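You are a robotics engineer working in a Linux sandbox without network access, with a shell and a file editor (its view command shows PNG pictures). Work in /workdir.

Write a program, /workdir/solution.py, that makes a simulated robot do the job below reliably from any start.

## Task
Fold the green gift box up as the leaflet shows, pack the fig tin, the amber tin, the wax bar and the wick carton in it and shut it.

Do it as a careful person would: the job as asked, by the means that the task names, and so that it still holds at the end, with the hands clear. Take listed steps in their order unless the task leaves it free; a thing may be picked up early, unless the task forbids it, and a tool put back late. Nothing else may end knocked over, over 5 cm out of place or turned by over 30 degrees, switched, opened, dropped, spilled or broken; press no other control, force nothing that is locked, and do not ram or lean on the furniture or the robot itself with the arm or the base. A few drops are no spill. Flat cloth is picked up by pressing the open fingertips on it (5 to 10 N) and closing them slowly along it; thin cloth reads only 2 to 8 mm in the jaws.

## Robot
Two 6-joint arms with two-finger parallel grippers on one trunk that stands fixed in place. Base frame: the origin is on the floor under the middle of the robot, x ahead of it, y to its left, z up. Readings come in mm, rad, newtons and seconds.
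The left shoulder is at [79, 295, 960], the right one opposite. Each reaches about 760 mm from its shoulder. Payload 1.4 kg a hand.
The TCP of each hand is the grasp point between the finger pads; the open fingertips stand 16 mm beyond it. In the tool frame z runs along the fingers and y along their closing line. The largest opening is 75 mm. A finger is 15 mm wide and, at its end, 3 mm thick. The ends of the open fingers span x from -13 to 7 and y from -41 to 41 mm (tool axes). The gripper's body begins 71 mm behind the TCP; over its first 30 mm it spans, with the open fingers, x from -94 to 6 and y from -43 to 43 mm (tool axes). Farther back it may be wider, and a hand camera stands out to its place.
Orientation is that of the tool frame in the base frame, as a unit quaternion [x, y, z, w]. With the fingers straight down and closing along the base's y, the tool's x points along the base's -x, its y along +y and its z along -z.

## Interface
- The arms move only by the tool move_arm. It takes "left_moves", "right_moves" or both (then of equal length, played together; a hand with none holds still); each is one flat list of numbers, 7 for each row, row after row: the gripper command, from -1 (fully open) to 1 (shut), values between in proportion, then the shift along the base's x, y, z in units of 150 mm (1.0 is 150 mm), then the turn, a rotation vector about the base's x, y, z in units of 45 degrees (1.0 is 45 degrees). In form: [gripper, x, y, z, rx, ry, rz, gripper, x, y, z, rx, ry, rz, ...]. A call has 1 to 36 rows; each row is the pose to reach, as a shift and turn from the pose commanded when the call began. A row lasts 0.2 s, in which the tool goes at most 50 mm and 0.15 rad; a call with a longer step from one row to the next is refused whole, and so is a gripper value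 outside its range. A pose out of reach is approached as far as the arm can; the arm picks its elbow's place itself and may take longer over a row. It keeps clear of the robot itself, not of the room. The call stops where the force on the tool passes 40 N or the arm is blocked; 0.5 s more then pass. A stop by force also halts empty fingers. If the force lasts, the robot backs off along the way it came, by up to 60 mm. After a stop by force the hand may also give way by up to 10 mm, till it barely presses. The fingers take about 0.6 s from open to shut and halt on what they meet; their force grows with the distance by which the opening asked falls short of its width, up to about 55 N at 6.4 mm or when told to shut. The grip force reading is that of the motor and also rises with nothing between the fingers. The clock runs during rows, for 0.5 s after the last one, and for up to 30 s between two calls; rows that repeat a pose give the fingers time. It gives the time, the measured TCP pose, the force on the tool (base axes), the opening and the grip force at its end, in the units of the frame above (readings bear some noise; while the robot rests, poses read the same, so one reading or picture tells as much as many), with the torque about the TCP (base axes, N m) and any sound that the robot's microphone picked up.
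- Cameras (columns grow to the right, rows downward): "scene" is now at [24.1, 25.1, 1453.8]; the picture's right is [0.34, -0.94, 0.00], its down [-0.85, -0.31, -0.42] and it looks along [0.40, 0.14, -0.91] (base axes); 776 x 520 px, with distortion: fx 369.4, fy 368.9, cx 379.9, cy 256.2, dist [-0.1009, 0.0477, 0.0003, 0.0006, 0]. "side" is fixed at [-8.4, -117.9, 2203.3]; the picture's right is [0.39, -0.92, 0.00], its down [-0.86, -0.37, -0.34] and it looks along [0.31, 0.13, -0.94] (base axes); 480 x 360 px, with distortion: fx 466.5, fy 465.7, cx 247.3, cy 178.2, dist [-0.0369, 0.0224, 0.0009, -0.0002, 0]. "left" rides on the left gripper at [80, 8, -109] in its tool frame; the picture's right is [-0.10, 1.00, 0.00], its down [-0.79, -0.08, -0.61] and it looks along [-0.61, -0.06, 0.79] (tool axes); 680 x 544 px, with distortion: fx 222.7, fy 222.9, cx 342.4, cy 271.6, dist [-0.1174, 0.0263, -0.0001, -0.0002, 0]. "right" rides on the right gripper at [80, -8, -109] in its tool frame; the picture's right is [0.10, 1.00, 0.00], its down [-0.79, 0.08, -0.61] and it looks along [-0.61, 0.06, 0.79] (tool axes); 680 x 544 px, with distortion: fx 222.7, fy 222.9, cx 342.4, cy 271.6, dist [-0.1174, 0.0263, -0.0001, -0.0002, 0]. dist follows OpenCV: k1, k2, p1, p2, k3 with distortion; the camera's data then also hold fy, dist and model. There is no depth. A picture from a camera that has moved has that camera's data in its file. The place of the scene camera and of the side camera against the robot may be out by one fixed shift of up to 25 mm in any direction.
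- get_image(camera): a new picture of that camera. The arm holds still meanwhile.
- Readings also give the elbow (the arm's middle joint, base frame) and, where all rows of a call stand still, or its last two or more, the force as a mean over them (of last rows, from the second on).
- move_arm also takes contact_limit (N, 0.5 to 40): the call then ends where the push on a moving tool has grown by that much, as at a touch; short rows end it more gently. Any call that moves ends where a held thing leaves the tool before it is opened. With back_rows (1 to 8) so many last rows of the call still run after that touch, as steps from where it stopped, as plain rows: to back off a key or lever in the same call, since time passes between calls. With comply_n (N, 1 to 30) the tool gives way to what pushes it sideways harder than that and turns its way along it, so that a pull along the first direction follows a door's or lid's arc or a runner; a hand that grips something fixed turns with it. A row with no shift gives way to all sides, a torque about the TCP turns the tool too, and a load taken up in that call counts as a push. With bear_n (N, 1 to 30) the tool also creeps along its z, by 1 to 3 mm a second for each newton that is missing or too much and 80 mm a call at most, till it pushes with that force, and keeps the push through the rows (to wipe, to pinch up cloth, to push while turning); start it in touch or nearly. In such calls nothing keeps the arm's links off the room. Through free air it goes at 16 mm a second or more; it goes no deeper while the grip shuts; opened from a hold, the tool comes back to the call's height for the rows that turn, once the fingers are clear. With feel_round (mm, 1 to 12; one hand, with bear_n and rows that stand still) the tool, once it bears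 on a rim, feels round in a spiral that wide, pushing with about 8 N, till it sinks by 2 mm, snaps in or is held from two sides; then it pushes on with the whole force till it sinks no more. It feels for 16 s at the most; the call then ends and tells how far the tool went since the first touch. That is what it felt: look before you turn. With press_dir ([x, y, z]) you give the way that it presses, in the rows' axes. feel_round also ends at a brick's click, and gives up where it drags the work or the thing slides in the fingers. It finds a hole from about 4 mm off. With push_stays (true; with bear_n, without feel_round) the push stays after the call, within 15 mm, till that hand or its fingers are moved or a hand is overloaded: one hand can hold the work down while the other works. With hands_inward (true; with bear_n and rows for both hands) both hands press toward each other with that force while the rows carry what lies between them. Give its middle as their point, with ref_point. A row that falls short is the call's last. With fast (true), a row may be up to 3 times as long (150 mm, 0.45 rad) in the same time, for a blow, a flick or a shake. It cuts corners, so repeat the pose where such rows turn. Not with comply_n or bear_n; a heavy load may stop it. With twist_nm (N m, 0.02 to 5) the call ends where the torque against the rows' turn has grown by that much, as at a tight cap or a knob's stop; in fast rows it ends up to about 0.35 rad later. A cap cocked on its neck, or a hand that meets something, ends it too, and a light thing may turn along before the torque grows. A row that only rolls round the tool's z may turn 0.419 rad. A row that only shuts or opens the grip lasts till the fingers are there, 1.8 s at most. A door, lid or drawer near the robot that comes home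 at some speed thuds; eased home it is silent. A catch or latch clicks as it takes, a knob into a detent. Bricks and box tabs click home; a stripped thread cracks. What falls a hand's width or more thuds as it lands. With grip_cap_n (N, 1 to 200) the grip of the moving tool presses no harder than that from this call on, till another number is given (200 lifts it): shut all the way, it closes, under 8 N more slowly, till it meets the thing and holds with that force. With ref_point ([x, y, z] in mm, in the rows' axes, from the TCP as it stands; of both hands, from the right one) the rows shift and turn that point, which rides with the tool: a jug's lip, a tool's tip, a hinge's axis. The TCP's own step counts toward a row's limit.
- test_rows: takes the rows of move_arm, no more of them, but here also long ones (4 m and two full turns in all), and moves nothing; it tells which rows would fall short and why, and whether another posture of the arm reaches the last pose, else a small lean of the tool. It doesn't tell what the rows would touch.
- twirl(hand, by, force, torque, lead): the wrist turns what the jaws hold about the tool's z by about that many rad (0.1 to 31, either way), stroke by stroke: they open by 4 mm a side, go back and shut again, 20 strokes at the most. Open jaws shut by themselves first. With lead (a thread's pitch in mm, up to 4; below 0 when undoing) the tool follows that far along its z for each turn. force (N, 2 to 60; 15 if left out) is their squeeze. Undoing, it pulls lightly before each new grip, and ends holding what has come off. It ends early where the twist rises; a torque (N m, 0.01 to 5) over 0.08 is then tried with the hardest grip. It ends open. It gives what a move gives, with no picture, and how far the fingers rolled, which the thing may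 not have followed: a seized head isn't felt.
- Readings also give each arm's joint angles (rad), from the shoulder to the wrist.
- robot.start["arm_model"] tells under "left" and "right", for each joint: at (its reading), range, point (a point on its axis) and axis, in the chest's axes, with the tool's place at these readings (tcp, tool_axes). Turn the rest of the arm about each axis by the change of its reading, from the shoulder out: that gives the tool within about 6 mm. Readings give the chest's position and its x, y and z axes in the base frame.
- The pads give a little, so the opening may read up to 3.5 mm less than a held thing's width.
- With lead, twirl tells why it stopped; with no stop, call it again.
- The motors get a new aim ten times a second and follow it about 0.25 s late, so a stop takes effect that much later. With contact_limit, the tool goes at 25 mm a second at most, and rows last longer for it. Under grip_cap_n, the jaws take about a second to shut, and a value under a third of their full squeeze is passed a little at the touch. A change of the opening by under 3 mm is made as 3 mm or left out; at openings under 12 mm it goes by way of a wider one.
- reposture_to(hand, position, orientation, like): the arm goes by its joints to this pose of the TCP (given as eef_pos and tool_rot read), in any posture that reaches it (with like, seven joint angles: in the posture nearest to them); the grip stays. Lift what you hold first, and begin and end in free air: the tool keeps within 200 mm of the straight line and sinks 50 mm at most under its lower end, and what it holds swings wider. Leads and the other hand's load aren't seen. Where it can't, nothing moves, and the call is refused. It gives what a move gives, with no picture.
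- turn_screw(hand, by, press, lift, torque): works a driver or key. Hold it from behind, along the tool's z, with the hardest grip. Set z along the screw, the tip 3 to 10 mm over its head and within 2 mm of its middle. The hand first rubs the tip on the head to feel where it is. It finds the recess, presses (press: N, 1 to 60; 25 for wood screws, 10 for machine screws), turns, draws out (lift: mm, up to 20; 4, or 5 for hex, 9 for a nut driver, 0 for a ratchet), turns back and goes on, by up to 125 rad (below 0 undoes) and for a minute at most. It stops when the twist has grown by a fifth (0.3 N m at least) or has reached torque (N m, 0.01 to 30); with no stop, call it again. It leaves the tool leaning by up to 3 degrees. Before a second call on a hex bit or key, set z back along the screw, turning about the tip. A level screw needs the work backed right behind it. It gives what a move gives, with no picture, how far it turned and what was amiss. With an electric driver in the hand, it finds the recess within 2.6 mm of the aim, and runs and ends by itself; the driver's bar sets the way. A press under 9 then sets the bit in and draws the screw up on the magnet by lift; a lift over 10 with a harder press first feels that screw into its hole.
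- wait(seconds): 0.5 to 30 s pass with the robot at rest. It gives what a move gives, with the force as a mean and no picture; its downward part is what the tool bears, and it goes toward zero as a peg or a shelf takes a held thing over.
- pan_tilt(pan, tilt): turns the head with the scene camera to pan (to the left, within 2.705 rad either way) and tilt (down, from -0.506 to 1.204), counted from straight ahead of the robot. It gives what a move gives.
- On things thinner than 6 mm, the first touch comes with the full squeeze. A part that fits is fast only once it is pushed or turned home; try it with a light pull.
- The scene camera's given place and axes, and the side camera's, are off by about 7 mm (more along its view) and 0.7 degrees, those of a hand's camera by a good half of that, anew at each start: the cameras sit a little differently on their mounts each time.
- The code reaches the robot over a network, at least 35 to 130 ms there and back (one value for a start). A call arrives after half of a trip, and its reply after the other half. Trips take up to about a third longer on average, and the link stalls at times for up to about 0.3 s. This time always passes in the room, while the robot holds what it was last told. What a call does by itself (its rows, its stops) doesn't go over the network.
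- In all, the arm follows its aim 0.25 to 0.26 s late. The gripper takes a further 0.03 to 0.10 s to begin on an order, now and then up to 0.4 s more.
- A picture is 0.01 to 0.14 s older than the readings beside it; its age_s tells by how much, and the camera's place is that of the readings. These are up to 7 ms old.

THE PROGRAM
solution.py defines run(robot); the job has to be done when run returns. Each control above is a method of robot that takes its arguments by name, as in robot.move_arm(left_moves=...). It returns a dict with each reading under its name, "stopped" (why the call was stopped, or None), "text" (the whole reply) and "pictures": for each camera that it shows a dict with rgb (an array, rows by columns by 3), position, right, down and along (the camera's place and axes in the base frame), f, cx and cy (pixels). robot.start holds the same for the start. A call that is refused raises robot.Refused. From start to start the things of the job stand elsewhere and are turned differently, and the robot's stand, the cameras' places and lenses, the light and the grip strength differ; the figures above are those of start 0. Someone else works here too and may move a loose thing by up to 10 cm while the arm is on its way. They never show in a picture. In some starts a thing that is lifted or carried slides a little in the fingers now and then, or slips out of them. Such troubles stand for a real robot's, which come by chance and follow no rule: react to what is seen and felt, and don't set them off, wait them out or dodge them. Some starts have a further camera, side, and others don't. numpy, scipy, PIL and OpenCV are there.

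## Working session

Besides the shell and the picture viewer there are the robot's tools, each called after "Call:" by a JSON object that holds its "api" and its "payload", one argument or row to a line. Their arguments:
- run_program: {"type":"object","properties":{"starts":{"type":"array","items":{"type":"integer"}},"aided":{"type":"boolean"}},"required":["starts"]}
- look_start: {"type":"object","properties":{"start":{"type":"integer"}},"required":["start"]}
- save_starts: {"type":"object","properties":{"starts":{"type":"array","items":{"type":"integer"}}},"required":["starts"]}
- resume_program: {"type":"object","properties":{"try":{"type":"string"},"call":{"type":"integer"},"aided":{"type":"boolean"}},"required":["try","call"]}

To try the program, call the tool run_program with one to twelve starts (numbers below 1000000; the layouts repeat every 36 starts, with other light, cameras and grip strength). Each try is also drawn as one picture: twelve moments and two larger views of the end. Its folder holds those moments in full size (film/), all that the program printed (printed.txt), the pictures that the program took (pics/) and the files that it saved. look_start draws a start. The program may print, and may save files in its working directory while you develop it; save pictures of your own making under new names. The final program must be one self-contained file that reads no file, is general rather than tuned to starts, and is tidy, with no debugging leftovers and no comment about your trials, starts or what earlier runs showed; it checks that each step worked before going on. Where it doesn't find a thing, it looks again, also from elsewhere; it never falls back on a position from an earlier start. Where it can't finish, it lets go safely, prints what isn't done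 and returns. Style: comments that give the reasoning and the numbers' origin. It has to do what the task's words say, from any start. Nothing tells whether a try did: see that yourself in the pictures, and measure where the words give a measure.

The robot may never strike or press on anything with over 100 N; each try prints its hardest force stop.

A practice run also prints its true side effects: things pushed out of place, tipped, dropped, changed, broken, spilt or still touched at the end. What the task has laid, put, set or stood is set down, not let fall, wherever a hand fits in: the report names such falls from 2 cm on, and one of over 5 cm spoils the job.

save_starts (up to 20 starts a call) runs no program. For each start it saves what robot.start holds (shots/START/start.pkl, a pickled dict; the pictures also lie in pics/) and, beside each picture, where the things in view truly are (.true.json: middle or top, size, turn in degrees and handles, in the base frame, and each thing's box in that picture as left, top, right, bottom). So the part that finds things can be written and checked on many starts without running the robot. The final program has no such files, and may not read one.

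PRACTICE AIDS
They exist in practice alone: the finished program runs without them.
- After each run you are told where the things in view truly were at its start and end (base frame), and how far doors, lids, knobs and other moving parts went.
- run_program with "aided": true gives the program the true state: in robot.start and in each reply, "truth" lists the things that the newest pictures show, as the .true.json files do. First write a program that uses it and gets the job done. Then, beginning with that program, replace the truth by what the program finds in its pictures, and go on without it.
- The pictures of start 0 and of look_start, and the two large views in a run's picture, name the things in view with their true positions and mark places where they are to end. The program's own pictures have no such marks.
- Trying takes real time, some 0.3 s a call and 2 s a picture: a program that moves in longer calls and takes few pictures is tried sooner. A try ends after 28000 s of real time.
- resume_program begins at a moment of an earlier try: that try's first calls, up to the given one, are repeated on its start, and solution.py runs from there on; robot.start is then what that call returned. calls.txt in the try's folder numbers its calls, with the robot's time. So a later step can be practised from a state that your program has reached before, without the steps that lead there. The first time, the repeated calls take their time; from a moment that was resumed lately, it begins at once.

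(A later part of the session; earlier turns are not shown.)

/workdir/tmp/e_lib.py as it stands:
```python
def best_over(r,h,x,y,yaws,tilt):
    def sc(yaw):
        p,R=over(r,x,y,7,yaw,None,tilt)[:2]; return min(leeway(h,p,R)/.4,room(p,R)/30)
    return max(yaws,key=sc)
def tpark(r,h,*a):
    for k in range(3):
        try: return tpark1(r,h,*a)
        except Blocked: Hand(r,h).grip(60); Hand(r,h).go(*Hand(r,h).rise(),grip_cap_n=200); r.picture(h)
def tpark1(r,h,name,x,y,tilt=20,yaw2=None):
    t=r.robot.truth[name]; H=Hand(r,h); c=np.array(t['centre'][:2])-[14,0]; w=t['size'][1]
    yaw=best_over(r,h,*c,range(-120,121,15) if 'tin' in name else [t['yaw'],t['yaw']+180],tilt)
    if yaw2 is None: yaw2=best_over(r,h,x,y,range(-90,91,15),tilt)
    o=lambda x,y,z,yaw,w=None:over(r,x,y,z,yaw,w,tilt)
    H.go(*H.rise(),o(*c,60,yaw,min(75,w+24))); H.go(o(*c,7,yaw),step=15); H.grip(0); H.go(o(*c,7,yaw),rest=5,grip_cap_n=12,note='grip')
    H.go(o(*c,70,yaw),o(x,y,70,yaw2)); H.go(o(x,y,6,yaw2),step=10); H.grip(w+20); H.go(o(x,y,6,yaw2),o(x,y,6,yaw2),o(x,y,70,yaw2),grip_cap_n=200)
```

```bash
cd /workdir; ls; wc -l new/*.py tmp/e*.py; cat mk.sh; cat new/a_geo.py
```

```text
D
L
mk.sh
new
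pics
runs
shots
solution.py
src
start0
tmp
  235 new/a_geo.py
  201 new/b_vis.py
  238 new/c_rig.py
  161 new/d_steps.py
   73 new/dev.py
   72 tmp/e.py
   64 tmp/e_070.py
   55 tmp/e_071.py
   65 tmp/e_074.py
   70 tmp/e_077.py
   67 tmp/e_079.py
   61 tmp/e_080.py
   79 tmp/e_082.py
   33 tmp/e_front.py
   15 tmp/e_lib.py
   54 tmp/e_lid.py
   34 tmp/e_lock.py
   85 tmp/e_pack.py
   36 tmp/e_park.py
 1698 total
cd /workdir/new; cat a_geo.py b_vis.py c_rig.py d_*.py dev.py ../tmp/e_lib.py ../tmp/e.py > /workdir/solution.py
import re
from itertools import product

import cv2
import numpy as np
from scipy.spatial.transform import Rotation

# Lengths are in mm, forces in N, the folds' and the tool's angles in degrees, joints in rad.
HANDS = ("left", "right")
OTHER = {"left": "right", "right": "left"}
SIDE = {"left": 1, "right": -1}
X, Y, Z = np.eye(3)
TABLE = 740.0                    # height of the table top
DOWN = np.diag([-1.0, 1, -1])    # tool axes with the fingers straight down, closing along y
TIP = (1.5, 0, 16)               # middle of the fingers' ends in the tool frame


class Unfinished(Exception):
    """A step that cannot be got done."""


def turned(vector):
    """Matrix of a rotation vector (rad)."""
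    return cv2.Rodrigues(np.array(vector, float))[0]


def turn_of(matrix):
    """Rotation vector (rad) of a matrix."""
    return Rotation.from_matrix(matrix).as_rotvec()


def rx(degrees):
    return turned(np.radians(degrees) * X)


def ry(degrees):
    return turned(np.radians(degrees) * Y)


def rz(degrees):
    return turned(np.radians(degrees) * Z)


def heading(degrees):
    return rz(degrees)[:, 0]


def wrap(degrees, period=360):
    return (degrees + period / 2) % period - period / 2


def lean(azimuth, tilt, yaw=0):
    """Attitude of a hand that is turned by yaw and whose fingers point tilt off plumb toward azimuth."""
    return turned(np.radians(tilt) * heading(azimuth - 90)) @ rz(yaw)


def ruler(degrees):
    """Cosine and sine of an angle."""
    return heading(degrees)[:2]


# ---------------------------------------------------------------- arms

# Link lengths and joint ranges are those of robot.start["arm_model"]; the left arm mirrors the right.
SHOULDER = np.array([60, -300, 960.0])
WRIST_TO_TCP = np.array([44, 0, 166.3])
UPPER_ARM, FOREARM = 264.0, np.array([245, 0, 60.0])
TOOL_AT_ZERO = np.array([[0, 0, 1], [0, 1, 0], [-1, 0, 0.0]])
MIRROR = np.diag([1.0, -1, 1])
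JOINT_LOW = np.array([-2.583, -1.536, 0.035, -1.536, 0.035, -2.059])
JOINT_HIGH = np.array([3.019, 2.059, 3.054, 1.536, 3.107, 2.059])


def chain(hand, q):
    """TCP, tool axes, a point on each joint's axis and these axes."""
    A = turned(q[0] * Z)
    pitch = q[1] + q[2] - np.pi / 2
    shoulder = SHOULDER + 20 * A[:, 0]
    elbow = shoulder + A @ turned(q[1] * Y)[:, 2] * UPPER_ARM
    wrist = elbow + A @ turned(pitch * Y) @ FOREARM
    B = A @ turned((pitch + q[3]) * Y)
    knuckle = wrist + 74 * B[:, 0]
    R = B @ turned((np.pi / 2 - q[4]) * Z) @ turned(q[5] * X) @ TOOL_AT_ZERO
    p = knuckle + R @ WRIST_TO_TCP
    points = np.array([SHOULDER, shoulder, elbow, wrist, knuckle, knuckle])
    axes = np.array([Z, A[:, 1], A[:, 1], A[:, 1], -B[:, 2], R[:, 2]])
    if hand == "left":
        return MIRROR @ p, MIRROR @ R @ MIRROR, points @ MIRROR, -axes @ MIRROR
    return p, R, points, axes


def forward(hand, q):
    return chain(hand, q)[:2]


def inverse(hand, p, R):
    """Joint angles for a pose of the TCP, or None where the arm is too short."""
    if hand == "left":
        p, R = MIRROR @ p, MIRROR @ R @ MIRROR
    w = p - R @ WRIST_TO_TCP - SHOULDER
    q1 = np.arctan2(w[1], w[0])
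    A = turned(q1 * Z)
    z = A.T @ R[:, 2]
    q5 = np.pi / 2 - np.arcsin(np.clip(z[1], -1, 1))
    pitch = np.arctan2(-z[2], z[0])
    pitch += 2 * np.pi * (pitch < -np.pi / 2)
    M = (A @ turned(pitch * Y) @ turned((np.pi / 2 - q5) * Z)).T @ R @ TOOL_AT_ZERO.T
    out, up = np.hypot(w[0], w[1]) - 20 - 74 * np.cos(pitch), w[2] + 74 * np.sin(pitch)
    span, fore = np.hypot(out, up), np.linalg.norm(FOREARM)
    c = (UPPER_ARM ** 2 + fore ** 2 - span ** 2) / (2 * UPPER_ARM * fore)
    if abs(c) > 1:
        return None
    q2 = np.arctan2(out, up) - np.arccos((UPPER_ARM ** 2 + span ** 2 - fore ** 2) / (2 * UPPER_ARM * span))
    q3 = np.pi - np.arccos(c) + np.arctan2(FOREARM[2], FOREARM[0])
    return np.array([q1, q2, q3, pitch - (q2 + q3 - np.pi / 2), q5, np.arctan2(M[2, 1], M[1, 1])])


# Corners of the gripper's racks and body, of its camera and of the wrist, in the tool frame.
HULL = np.array([(x, y, z) for xs, half, zs in (((-80, 6), 50, (-55, -71)), ((-94, 6), 43, (-71, -101)),
                                                ((65, 95), 22, (-95, -125)), ((-74, -14), 30, (-166, -200)))
                 for x in xs for y in (-half, half) for z in zs], float)


def room(p, R):
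    """How far (mm) the hand stays off the table and off what the robot keeps clear of by itself: the
    plate that the arms stand on (below z = 865, behind x = 165) and 75 mm round the shoulders."""
    x, y, z = (p + HULL @ R.T).T
    shoulders = np.maximum(np.hypot(x - SHOULDER[0], np.abs(y) + SHOULDER[1]) - 75, z - 1060)
    return min(np.maximum(x - 165, z - 865).min(), shoulders.min(), z.min() - TABLE)


def leeway(hand, p, R):
    """How far (rad) the nearest joint is from its end at a pose; below zero it is out of reach."""
    q = inverse(hand, p, R)
    return -9.0 if q is None else min((q - JOINT_LOW).min(), (JOINT_HIGH - q).min())


# ---------------------------------------------------------------- the blank

# The box's frame: origin on the table under the middle of the floor, u toward the lid, v to the
# left, z up. The outlines are measured on the flat blank.
CARD = 1.5
HALF_U, HALF_V, WALL = 65.5, 86.2, 48.6


def panel(parent, pivot, axis, outline, flip=1):
    outline = np.array(outline, float)[::flip] * [1, flip]
    return parent, np.array([pivot[0], flip * pivot[1], 0.0]), np.array([flip * axis[0], axis[1], 0.0]), outline


def strip(u0, u1, half0, half1):
    return [(u0, -half0), (u1, -half1), (u1, half1), (u0, half0)]


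# name: the panel that it hangs on, a point of the crease, the axis that folds it inward, outline
PANELS = {
    "floor": panel(None, (0, 0), (0, 0), strip(-HALF_U, HALF_U, HALF_V, HALF_V)),
    "front wall": panel("floor", (-HALF_U, 0), (0, 1), strip(-114.1, -HALF_U, HALF_V, HALF_V)),
    "wall top": panel("front wall", (-114.1, 0), (0, 1), strip(-120, -114.1, 84, 84)),
    "inner wall": panel("wall top", (-120, 0), (0, 1), [
        (-165.8, -81.2), (-120, -84), (-120, 84), (-165.8, 81.2), (-165.8, 65), (-168, 63), (-168, 31),
        (-165.8, 29), (-165.8, -29), (-168, -31), (-168, -63), (-165.8, -65)]),
    "back wall": panel("floor", (HALF_U, 0), (0, -1), strip(HALF_U, 114, 84.5, 84.5)),
    "lid": panel("back wall", (114, 0), (0, -1), strip(114, 237.2, 82.1, 82.1)),
    "flap": panel("lid", (237.2, 0), (0, -1), strip(237.2, 277.3, 77, 65.5)),
}
for _hand, _flip in SIDE.items():
    PANELS[_hand + " side"] = panel("floor", (0, HALF_V), (1, 0), [
        (-62.7, HALF_V), (62.7, HALF_V), (62.7, 135.1), (-62.7, 135.1)], _flip)
    PANELS[_hand + " front ear"] = panel(_hand + " side", (-62.7, 0), (0, 1), [
        (-121, 90), (-62.7, 90), (-62.7, 133.5), (-103.5, 133.5), (-121, 124.2)], _flip)
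    PANELS[_hand + " back ear"] = panel(_hand + " side", (62.7, 0), (0, -1), [
        (62.7, 90), (117, 90), (117, 124.2), (99.5, 133.4), (62.7, 133.4)], _flip)
    PANELS[_hand + " wing"] = panel("lid", (0, 82.1), (1, 0), [
        (120.5, 82.1), (231.4, 82.1), (215.3, 122.7), (167, 122.7), (150, 115.5), (137, 106.3), (125.5, 93)], _flip)
FOLDS = list(PANELS)[1:]


def frames(folds):
    """For each panel, the turn and shift that take its flat outline to its place in the box's frame."""
    out = {"floor": (np.eye(3), CARD / 2 * Z)}
    for name in FOLDS:
        parent, pivot, axis, _ = PANELS[name]
        (R0, t0), R = out[parent], turned(np.radians(folds.get(name, 0)) * axis)
        out[name] = R0 @ R, R0 @ (pivot - R @ pivot) + t0
    return out


def hangs_on(name, fold):
    return name is not None and (name == fold or hangs_on(PANELS[name][0], fold))


def within(outline, points):
    a, b = outline, np.roll(outline, -1, 0)
    x, y = points[:, :1], points[:, 1:2]
    with np.errstate(all="ignore"):
        crossed = ((a[:, 1] > y) != (b[:, 1] > y)) & (x < (b - a)[:, 0] * (y - a[:, 1]) / (b - a)[:, 1] + a[:, 0])
    return crossed.sum(1) % 2 == 1


def sample_rims(step=4.0):
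    """Points along all outlines: their panel, place, direction, and whether the card is cut there."""
    rows = []
    for name, (*_, outline) in PANELS.items():
        for a, b in zip(outline, np.roll(outline, -1, 0)):
            length = np.linalg.norm(b - a)
            n = int((length - 3) / step)
            rows += [(name, (*a + (b - a) * (1.5 + (i + 0.5) * (length - 3) / n) / length, 0), (*(b - a) / length, 0))
                     for i in range(n)]
    names, points, along = (np.array(column) for column in zip(*rows))
    beyond = points + 0.2 * np.cross(along, Z)
    creased = np.zeros(len(names), bool)
    for name, (parent, *_, outline) in PANELS.items():
        joined = [n for n in PANELS if n == parent or PANELS[n][0] == name]
        creased |= np.isin(names, joined) & within(outline, beyond)
    return names, points, along, ~creased


RIM_PANEL, RIM_POINT, RIM_ALONG, RIM_CUT = sample_rims()


def sight_lines(placed, eye, points, own=None):
    """Whether the rays from the eye through the points meet card: before the point, and anywhere."""
    rays = points - eye
    before, anywhere = np.zeros((2, len(points)), bool)
    for name, (R, t) in placed.items():
        e, d = (eye - t) @ R, rays @ R
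        with np.errstate(all="ignore"):
            s = -e[2] / d[:, 2]
        met = within(PANELS[name][3], e + d * s[:, None]) & (s > 0) & (own != name)
        anywhere |= met
        before |= met & ((1 - s) * np.linalg.norm(rays, axis=1) > 2)
    return before, anywhere
```

```bash
cd /workdir; cat new/b_vis.py new/c_rig.py
```

```text
# ---------------------------------------------------------------- pictures

class View:
    """A picture with its lens and the camera's pose (axes R: right, down, along; place t)."""

    def __init__(self, picture):
        self.focal = np.array([picture["f"], picture["fy"]])
        self.centre = np.array([picture["cx"], picture["cy"]])
        self.dist = np.array(picture["dist"], float)
        self.R = np.array([picture["right"], picture["down"], picture["along"]], float).T
        self.t = np.array(picture["position"], float)
        # The bright greys (table top, walls) give the colour cast, which is taken out.
        rgb = picture["rgb"].astype(np.float32)
        some = rgb[::4, ::4].reshape(-1, 3)
        level = some.mean(1) + 1
        grey = (level > np.percentile(level, 60)) & (some.max(1) < 245) & (np.ptp(some, axis=1) < 0.3 * level)
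        cast = np.median(some[grey] / level[grey, None], axis=0) if grey.sum() > 50 else np.ones(3, np.float32)
        self.rgb = cv2.GaussianBlur(rgb / cast, (0, 0), 0.7)

    def project(self, points):
        c = (points - self.t) @ self.R
        x, y = (c[..., i] / np.maximum(c[..., 2], 1e-3) for i in (0, 1))
        k1, k2, p1, p2, k3 = self.dist
        r2 = np.minimum(x * x + y * y, 9)
        s = 1 + r2 * (k1 + r2 * (k2 + r2 * k3))
        return self.centre + self.focal * np.stack([x * s + 2 * p1 * x * y + p2 * (r2 + 2 * x * x),
                                                    y * s + 2 * p2 * x * y + p1 * (r2 + 2 * y * y)], -1)

    def shows(self, points, border=4):
        px, rays = self.project(points), points - self.t
        ahead = rays @ self.R[:, 2] > 0.4 * np.linalg.norm(rays, axis=-1)
        return ahead & (px > border).all(-1) & (px < np.array(self.rgb.shape[1::-1]) - 1 - border).all(-1)

    def colours(self, px):
        px = px.astype(np.float32)
        return cv2.remap(self.rgb, px[..., 0], px[..., 1], cv2.INTER_LINEAR, borderMode=cv2.BORDER_REPLICATE)

    def gradient(self, points):
        """Pixels of the points, and how these move with them (points x 2 x 3)."""
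        px = self.project(points)
        return px, np.stack([(self.project(points + 0.1 * e) - px) / 0.1 for e in np.eye(3)], -1)


def peak(score, strength, offsets, least):
    """Along each profile: whether there is a peak, and its place to a fraction of a pixel."""
    j = score.argmax(1)
    i = np.arange(len(j))
    found = (score[i, j] > least) & (j > 0) & (j < len(offsets) - 1)
    j = np.clip(j, 1, len(offsets) - 2)
    a, b, c = strength[i, j - 1], strength[i, j], strength[i, j + 1]
    return found, offsets[j] + 0.5 * np.clip(0.5 * (a - c) / np.minimum(a - 2 * b + c, -1e-6), -1, 1)


def rim_points(placed, flat, names):
    out = np.zeros_like(flat)
    for name in set(names):
        R, t = placed[name]
        out[names == name] = flat[names == name] @ R.T + t
    return out


def visible_rims(view, folds):
    """The rim points that the view should show, either as the end of the green against the table or
    as the thin brown line of the cut card: their numbers, flat places, normals in the picture, kinds."""
    placed = frames(folds)
    points = rim_points(placed, RIM_POINT, RIM_PANEL)
    along, outward, face = (rim_points(placed, RIM_POINT + d, RIM_PANEL) - points
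                            for d in (RIM_ALONG, np.cross(RIM_ALONG, Z), Z))
    _, G = view.gradient(points)
    normal = np.einsum("nij,nj->ni", G, along)[:, ::-1] * [1, -1]
    normal /= np.linalg.norm(normal, axis=1, keepdims=True) + 1e-9
    g = np.einsum("ni,nij->nj", normal, G)
    scale = (g * outward).sum(1)
    normal *= np.sign(scale)[:, None]
    scale, to_eye = np.abs(scale), view.t - points
    clear = view.shows(points) & ~sight_lines(placed, view.t, points, RIM_PANEL)[0]
    step = clear & (scale > 0.15 * np.linalg.norm(g, axis=1))
    for px in (1.5, 3.5):
        step &= ~sight_lines(placed, view.t, points + outward * (px / np.maximum(scale, 0.05))[:, None])[1]
    width = CARD * np.abs((g * face).sum(1)) * RIM_CUT * ((to_eye * outward).sum(1) > 0)
    line = clear & (width > 0.5) & (points[:, 2] > 12) & (~step | (width > 1.5))
    k = np.flatnonzero(step | line)
    flat = RIM_POINT + np.outer(np.sign((to_eye * face).sum(1)) * ~line * CARD / 2, Z)
    return k, flat[k], normal[k], line[k]


def find_rims(view, px, normal, line, reach):
    """Searches across each rim point, by its reach in pixels: whether the rim is there, and where."""
    s = np.arange(-np.ceil(reach.max()) - 4, np.ceil(reach.max()) + 4.1, 0.5)
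    r, g, b = np.moveaxis(view.colours(px[:, None] + normal[:, None] * s[:, None]), -1, 0)
    offsets = s[6:-6]
    near = np.exp(-0.5 * (offsets / reach[:, None]) ** 2) * (np.abs(offsets) <= reach[:, None] + 1)

    def at(a, *shifts):
        return sum(a[:, 6 + i:a.shape[1] - 6 + i] for i in shifts) / len(shifts)

    green, level = (g - r) / (g + r + 10), (r + g + b) / 3
    inner, outer = (-6, -5, -4), (4, 5, 6)
    fall = 2 * (at(g - r, -2, -1) - at(g - r, 1, 2)) / (at(level, *inner) + 10)
    # The card's green is about 0.3 on this scale, the grey table 0; the dark hands are no background.
    edge = (at(green, *inner) > 0.14) & (at(green, *outer) < 0.09) & (at(level, *outer) > 1.15 * at(level, *inner))
    brown = r - (g + b) / 2
    ridge = (at(brown, -1, 0, 1) - np.maximum(at(brown, -6, -5), at(brown, 5, 6))) / (at(level, 0) + 20)
    line = line[:, None]
    return peak(np.where(line, 0.7 * ridge, fall * edge) * near, np.where(line, at(brown, -1, 0, 1) / 50, fall), offsets, 0.05)


def fit_blank(view, doubt, folds, loose):
    """Fits the blank's rims to a view whose pose is given in the box's frame.

    doubt is the covariance of that pose (mm, rad); loose tells the standard deviation of each fold
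    that is to be measured. Returns the pose's correction and new covariance, the folds with their
    standard deviations, and for each rim point in view its panel and whether it fits.
    """
    R0, t0, start = view.R, view.t, dict(folds)
    prior = np.diag(np.r_[np.zeros(6), np.radians(list(loose.values())) ** 2])
    prior[:6, :6] = doubt
    x, weight = np.zeros(len(prior)), np.linalg.inv(prior)

    def place():
        view.R, view.t = turned(x[3:6]) @ R0, t0 + x[:3]
        return {**start, **{name: start[name] + np.degrees(a) for name, a in zip(loose, x[6:])}}

    def linearise(k, flat, normal):
        placed = frames(place())
        points = rim_points(placed, flat, RIM_PANEL[k])
        px, G = view.gradient(points)
        g = np.einsum("ni,nij->nj", normal, G)
        columns = [-g, np.cross(g, points - view.t)]
        for name in loose:
            (R, t), (_, pivot, axis, _) = placed[name], PANELS[name]
            moved = np.isin(RIM_PANEL[k], [n for n in PANELS if hangs_on(n, name)])
            columns.append((np.cross(R @ axis, points - R @ pivot - t) * g).sum(1) * moved)
        return px, np.column_stack(columns)

    for narrow in (1, 0.5, 0.25, 0.1, 0.03):
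        k, flat, normal, line = visible_rims(view, place())
        if len(k) < 10:
            return None
        px, J = linearise(k, flat, normal)
        spread = narrow * np.sqrt(np.einsum("ni,ij,nj->n", J, prior, J))
        found, offset = find_rims(view, px, normal, line, np.minimum(2.2 * spread + 2.5, 45))
        seen = px + normal * offset[:, None]
        for soft in (1, 0.6, 0.4, 0.3):
            px, J = linearise(k, flat, normal)
            miss = ((seen - px) * normal).sum(1)
            # Neighbouring points err alike, so each counts as a quarter; far misses count little.
            tolerance = np.maximum(0.7, 1.5 * soft * spread)
            w = found / (tolerance ** 2 + miss ** 2) / 4
            posterior = np.linalg.inv(weight + (J.T * w) @ J)
            x += posterior @ (J.T @ (w * miss) - weight @ x)
    sd = dict(zip(loose, np.degrees(np.sqrt(np.diag(posterior)[6:]))))
    return x[:6], posterior[:6, :6], place(), sd, RIM_PANEL[k], found & (np.abs(miss) < 1.2)


def finger_rims():
    """Points on the outlines of the open fingers as a hand's camera sees them: place, direction, outside."""
    back = [(6, 41.4, 11.6), (6, 42.4, 6.6), (6, 43.2, 1.6), (6, 44.1, -3.4), (6, 44.9, -8.4), (6, 46.4, -13.4),
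            (6, 50.6, -23.4), (6, 54.8, -33.4)]
    pad = [(-7.1, 37.5, 11.5), (-11.3, 37.5, 6.7), (-15.7, 37.5, 2.1), (-19.3, 37.5, -3.3), (-26, 37.5, -14.6),
           (-33.1, 37.5, -25.5)]
    end = [(6, 38.4, 15.9), (6, 39.6, 15.9)]
    rows = np.array([(a + s * (b - a), (b - a) / np.linalg.norm(b - a), outside)
                     for line, outside in ((back, Y), (pad, Z - X), (end, Z))
                     for a, b in zip(np.array(line), np.array(line[1:])) for s in (1 / 6, 1 / 2, 5 / 6)])
    return np.moveaxis(np.concatenate([rows, rows * [1, -1, 1]]), 1, 0)


def fit_mount(view, R0, t0):
    """The pose of a hand's camera in the tool frame, from the open fingers in its picture."""
    points, along, outside = finger_rims()

    def project(x, p=points):
        view.R, view.t = turned(np.radians(x[3:])) @ R0, t0 + x[:3]
        return view.project(p)

    x = np.zeros(6)
    px = project(x)
    normal = (project(x, points + along) - px)[:, ::-1] * [1, -1]
    normal *= (np.sign((normal * (project(x, points + outside) - px)).sum(1)) / np.linalg.norm(normal, axis=1))[:, None]
    tries = np.array([(a, b, s) for a in np.arange(-18, 19, 1.5) for b in np.arange(-21, 22, 1.5)
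                      for s in np.arange(0.92, 1.09, 0.02)])
    tries = px.mean(0) + (px - px.mean(0)) * tries[:, 2, None, None] + tries[:, None, :2]
    rise = np.log((view.colours(tries + 1.5 * normal)[..., 1] + 15) / (view.colours(tries - 1.5 * normal)[..., 1] + 15))
    px = tries[np.clip(rise, -0.1, 0.3).sum(1).argmax()]
    weight = np.diag(np.repeat([3, 0.3], 3) ** -2.0)
    for reach in (3, 2, 2):
        s = np.arange(-reach - 1, reach + 1.1, 0.5)
        level = view.colours(px[:, None] + normal[:, None] * s[:, None])[..., 1] + 15
        rise = (level[:, 4:] - level[:, :-4]) / level.mean(1, keepdims=True)
        found, offset = peak(rise, rise, s[2:-2], 0.1)
        seen = px + normal * offset[:, None]
        for soft in (3, 1, 0.5, 0.5):
            miss = ((seen - project(x)) * normal).sum(1)
            J = np.stack([((project(x + 0.01 * e) - project(x)) * normal).sum(1) / 0.01 for e in np.eye(6)], 1)
            w = 2 * found / (1 + (miss / soft) ** 2)
            x += np.linalg.solve(weight + (J.T * w) @ J, J.T @ (w * miss) - weight @ x)
        px = project(x)
    return view.R, view.t, np.mean(found & (np.abs(miss) < 1))


# ---------------------------------------------------------------- the robot

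# Measured on the arms: how far each joint trails its command (rad), and its stiffness (N m/rad).
FRICTION = np.array([0.005, 0.012, 0.008, 0.007, 0.006, 0.007])
STIFFNESS = np.array([80, 80, 80, 20, 20, 10.0])

# One Kalman filter holds all that the readings do not tell: each arm's fixed joint errors, a
# smaller part of them that only holds near the posture of the last look, the scene camera's error
# (mm, rad) and the box's pose (mm, rad).
FIXED = {"left": slice(0, 6), "right": slice(6, 12)}
LOCAL = {"left": slice(12, 18), "right": slice(18, 24)}
SCENE, BOX = slice(24, 30), slice(30, 36)
FIXED_SD = np.radians([1, 1, 1, 2.5, 2.5, 2.5])
LOCAL_SD = np.radians([0.15, 0.15, 0.2, 0.3, 0.3, 0.3])
SCENE_SD = np.repeat([15, np.radians(1)], 3)
VIEW_SD = np.repeat([0.4, np.radians(0.15)], 3)


def between(a, b, f):
    """The pose that lies the fraction f of the way from a to b, with whatever numbers follow it."""
    return (a[0] + f * (b[0] - a[0]), turned(f * turn_of(b[1] @ a[1].T)) @ a[1],
            *(u + f * (v - u) for u, v in zip(a[2:], b[2:])))


class Blocked(Exception):
    """A move that ended early, by force or for lack of reach."""


class Rig:
    """Moves the hands to true poses, given in the box's frame, and keeps track of the box."""

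    def __init__(self, robot):
        self.robot = robot
        self.x = np.zeros(36)
        self.P = np.diag(np.r_[FIXED_SD, FIXED_SD, LOCAL_SD, LOCAL_SD, SCENE_SD, np.zeros(6)] ** 2)
        self.folds = dict.fromkeys(FOLDS, 0.0)
        self.read(robot.start)
        self.looked_at = dict(self.q)
        self.sent, self.aim, self.slack, self.mount = {}, {}, {}, {}
        for hand in HANDS:
            self.settle(hand, 75)

    def read(self, reply):
        self.reply = reply
        self.q = {hand: np.delete(np.array(reply[hand + "_joint angles"]), 2) for hand in HANDS}

    def reading(self, hand):
        return np.array(self.reply[hand + "_eef_pos"]), Rotation.from_quat(self.reply[hand + "_tool_rot"]).as_matrix()

    def opening(self, hand):
        return self.reply[hand + "_grip_width"]

    def force(self, hand):
        return np.array(self.reply.get(hand + "_mean force", self.reply[hand + "_ft_force"])) @ self.box()[0]

    def settle(self, hand, width):
        """Takes the hand's measured pose as the commanded one, as the robot does after a stop."""
        self.sent[hand] = self.reading(hand)
        self.aim[hand] = (*self.pose(hand), width, np.zeros(6))
        self.slack[hand] = np.zeros(6)

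    # ---- what is known

    def nearness(self, hand, q):
        return np.exp(-np.sum((q - self.looked_at[hand]) ** 2) / 1.5)

    def error(self, hand, q, x):
        return x[FIXED[hand]] + self.nearness(hand, q) * x[LOCAL[hand]]

    def pose(self, hand, x=None):
        """The true pose of a TCP in the base frame."""
        return forward(hand, self.q[hand] + self.error(hand, self.q[hand], self.x if x is None else x))

    def box(self, x=None):
        b = (self.x if x is None else x)[BOX]
        return turned([b[3], b[4], 0]) @ turned(b[5] * Z), b[:3] + TABLE * Z

    def where(self, hand, point=TIP):
        """A point of the tool in the box's frame."""
        (p, R), (B, origin) = self.pose(hand), self.box()
        return (p + R @ point - origin) @ B

    def attitude(self, hand):
        return self.box()[0].T @ self.aim[hand][1] @ DOWN

    def unsure(self, shift, turn):
        """Allows for the box having slid by about so many mm and degrees."""
        self.P[BOX, BOX] += np.diag([shift, shift, 0, 0, 0, np.radians(turn)]) ** 2

    def camera(self, name, view, x=None):
        """The true axes and place of a camera in the base frame."""
        x = self.x if x is None else x
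        if name == "scene":
            return turned(x[SCENE][3:]) @ view.given[0], view.given[1] + x[SCENE][:3]
        (p, R), (Rm, tm) = self.pose(name, x), self.mount[name]
        return R @ Rm, p + R @ tm

    def picture(self, name):
        view = View(self.robot.get_image(camera=name)["pictures"][name])
        view.given = view.R, view.t
        return view

    def look(self, name, loose=None, view=None):
        """Measures the box in a picture. Returns each rim point's panel and whether it was found."""
        view = view or self.picture(name)
        errors = {hand: self.error(hand, self.q[hand], self.x) for hand in HANDS}
        if name in HANDS:
            keep, part = self.nearness(name, self.q[name]), LOCAL[name]
            self.x[part] *= keep
            self.P[part] *= keep
            self.P[:, part] *= keep
            self.P[part, part] += np.diag((1 - keep ** 2) * LOCAL_SD ** 2)
            self.looked_at[name] = self.q[name]

        def relative(x):
            (R, t), (B, origin) = self.camera(name, view, x), self.box(x)
            return B.T @ R, (t - origin) @ B

        def change(x):
            R, t = relative(x)
            return np.r_[t - t0, turn_of(R @ R0.T)]

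        view.R, view.t = R0, t0 = relative(self.x)
        H = np.stack([change(self.x + 1e-4 * e) / 1e-4 for e in np.eye(len(self.x))], 1)
        doubt = H @ self.P @ H.T + np.diag(VIEW_SD ** 2)
        fit = fit_blank(view, doubt, self.folds, loose or {})
        self.last = view, fit
        if fit is None or fit[5].sum() < 25:
            return None
        correction, left_over, folds, sd = fit[:4]
        gain = self.P @ H.T @ np.linalg.inv(doubt)
        x0 = self.x
        for _ in range(3):
            self.x = self.x + gain @ (correction - change(self.x) + H @ (self.x - x0)) - (self.x - x0)
        self.P = self.P - gain @ (doubt - left_over) @ gain.T
        self.P = (self.P + self.P.T) / 2
        self.folds = folds
        for hand, (p, R, *rest) in self.aim.items():
            q = inverse(hand, p, R) + self.error(hand, self.q[hand], self.x) - errors[hand]
            self.aim[hand] = (*forward(hand, q), *rest)
        return fit

    # ---- moving

    def at(self, place, attitude, width=None, point=TIP, push=(0, 0, 0)):
        """A waypoint: a point of the tool at a place in the box's frame, pushing there with a force."""
        B, origin = self.box()
        R, force = B @ attitude @ DOWN, B @ push
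        return origin + B @ place - R @ point, R, width, np.r_[force, np.cross(R @ point, force) / 1000]

    def sample(self, ways, step, turn):
        """Cuts the hands' ways into rows that keep in time with each other."""
        rows, last = {hand: [] for hand in ways}, {hand: self.aim[hand] for hand in ways}
        for k in range(max(map(len, ways.values()))):
            legs, n = {}, 1
            for hand, way in ways.items():
                a, (p, R, width, wrench) = last[hand], way[min(k, len(way) - 1)]
                last[hand] = b = p, R, a[2] if width is None else width, wrench
                r, qa, qb = turn_of(R @ a[1].T), inverse(hand, *a[:2]), inverse(hand, p, R)
                # A wide roll goes the way round that the wrist can take, which may be the longer one.
                roll = 0 if qa is None or qb is None else abs(qb[5] - qa[5])
                legs[hand] = a, b, (qa, qb) if roll > 1.5 else None
                n = max(n, np.linalg.norm(p - a[0]) / step,
                        max(np.linalg.norm(r), roll * (roll > 1.5)) / turn + np.linalg.norm((wrench - a[3])[:3]) / 8)
            for hand, (a, b, q) in legs.items():
                for f in np.linspace(0, 1, int(np.ceil(n - 1e-6)) + 1)[1:]:
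                    p, R, *rest = between(a, b, f)
                    rows[hand].append((p, forward(hand, q[0] + f * (q[1] - q[0]))[1] if q else R, *rest))
        return rows

    def commands(self, hand, rows):
        """The poses to command so that the soft arm gets to the rows' poses and pushes as asked."""
        def joints(p, R, _, wrench):
            q = inverse(hand, p, R)
            if q is None:
                raise Blocked(f"the {hand} arm is too short")
            _, _, points, axes = chain(hand, q)
            return q + (np.cross(axes, (p - points) / 1000) @ wrench[:3] + axes @ wrench[3:]) / STIFFNESS

        before, out = joints(*self.aim[hand]), []
        for row in rows:
            q = joints(*row)
            self.slack[hand] = np.clip(self.slack[hand] + 3 * (q - before), -FRICTION, FRICTION)
            before = q
            out.append((*forward(hand, q - self.error(hand, q, self.x) + self.slack[hand]), 1 - row[2] / 37.5))
        return out

    def move(self, ways, step=35, turn=0.12, rest=1, carrying=False, **options):
        """Leads each hand through its waypoints, by at most step mm and turn rad a row."""
        aims = {hand: r + r[-1:] * rest for hand, r in self.sample(ways, step, turn).items()}
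        commands = {hand: self.commands(hand, r) for hand, r in aims.items()}
        done, count = 0, len(next(iter(aims.values())))
        while done < count:
            rows, last = [], {hand: (*self.sent[hand], commands[hand][done][2]) for hand in aims}
            for k in range(done, count):
                now = {hand: c[k] for hand, c in commands.items()}
                # The robot takes 50 mm and 0.15 rad a row at the most, and 36 rows a call.
                n = 1 + int(max(max(np.linalg.norm(now[hand][0] - last[hand][0]) / 49,
                                    np.linalg.norm(turn_of(now[hand][1] @ last[hand][1].T)) / 0.147) for hand in aims))
                if len(rows) + n > 36:
                    break
                rows += [(k, {hand: between(last[hand], now[hand], (i + 1) / n) for hand in aims}) for i in range(n)]
                last = now
            self.read(self.robot.move_arm(**options, **{hand + "_moves": [
                float(v) for p, R, grip in (row[hand] for _, row in rows)
                for v in (np.clip(grip, -1, 1), *(p - self.sent[hand][0]) / 150, *turn_of(R @ self.sent[hand][1].T) / (np.pi / 4))]
                for hand in aims}))
            options.pop("grip_cap_n", None)
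            stop = self.reply["stopped"] or next((f"the {hand} arm falls short" for hand in aims
                                                  if f"{hand} hand out of reach" in self.reply["text"]), "")
            row = re.search(r"in row (\d+)", stop)
            k = rows[min(int(row[1]), len(rows)) - 1 if row else -1][0]
            for hand in aims:
                self.aim[hand], self.sent[hand] = aims[hand][k], last[hand][:2]
            if not stop:
                done = k + 1
            elif carrying or "left the tool" not in stop:
                for hand in HANDS:
                    self.settle(hand, self.aim[hand][2])
                raise Blocked(stop)
            else:
                # Card that gives way between the fingers is also reported as a thing that has left them.
                # Any stop takes the push off both hands, so the other one gets its command anew.
                for hand in HANDS:
                    aims.setdefault(hand, [self.aim[hand]] * count)
                    commands.setdefault(hand, [(*self.sent[hand], 1 - self.aim[hand][2] / 37.5)] * count)
                    self.sent[hand] = self.reading(hand)
                done = max(k, done + 1) if done < count - 1 else done

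    def jump(self, hand, waypoint):
        """Goes through free air by the joints; this also makes the commanded pose exactly known."""
        q = inverse(hand, *waypoint[:2])
        p, R = forward(hand, q - self.error(hand, q, self.x))
        self.read(self.robot.reposture_to(hand=hand, position=p.tolist(), orientation=Rotation.from_matrix(R).as_quat().tolist()))
        self.settle(hand, self.aim[hand][2])
        self.sent[hand], self.aim[hand] = (p, R), (*waypoint[:2], *self.aim[hand][2:])
```

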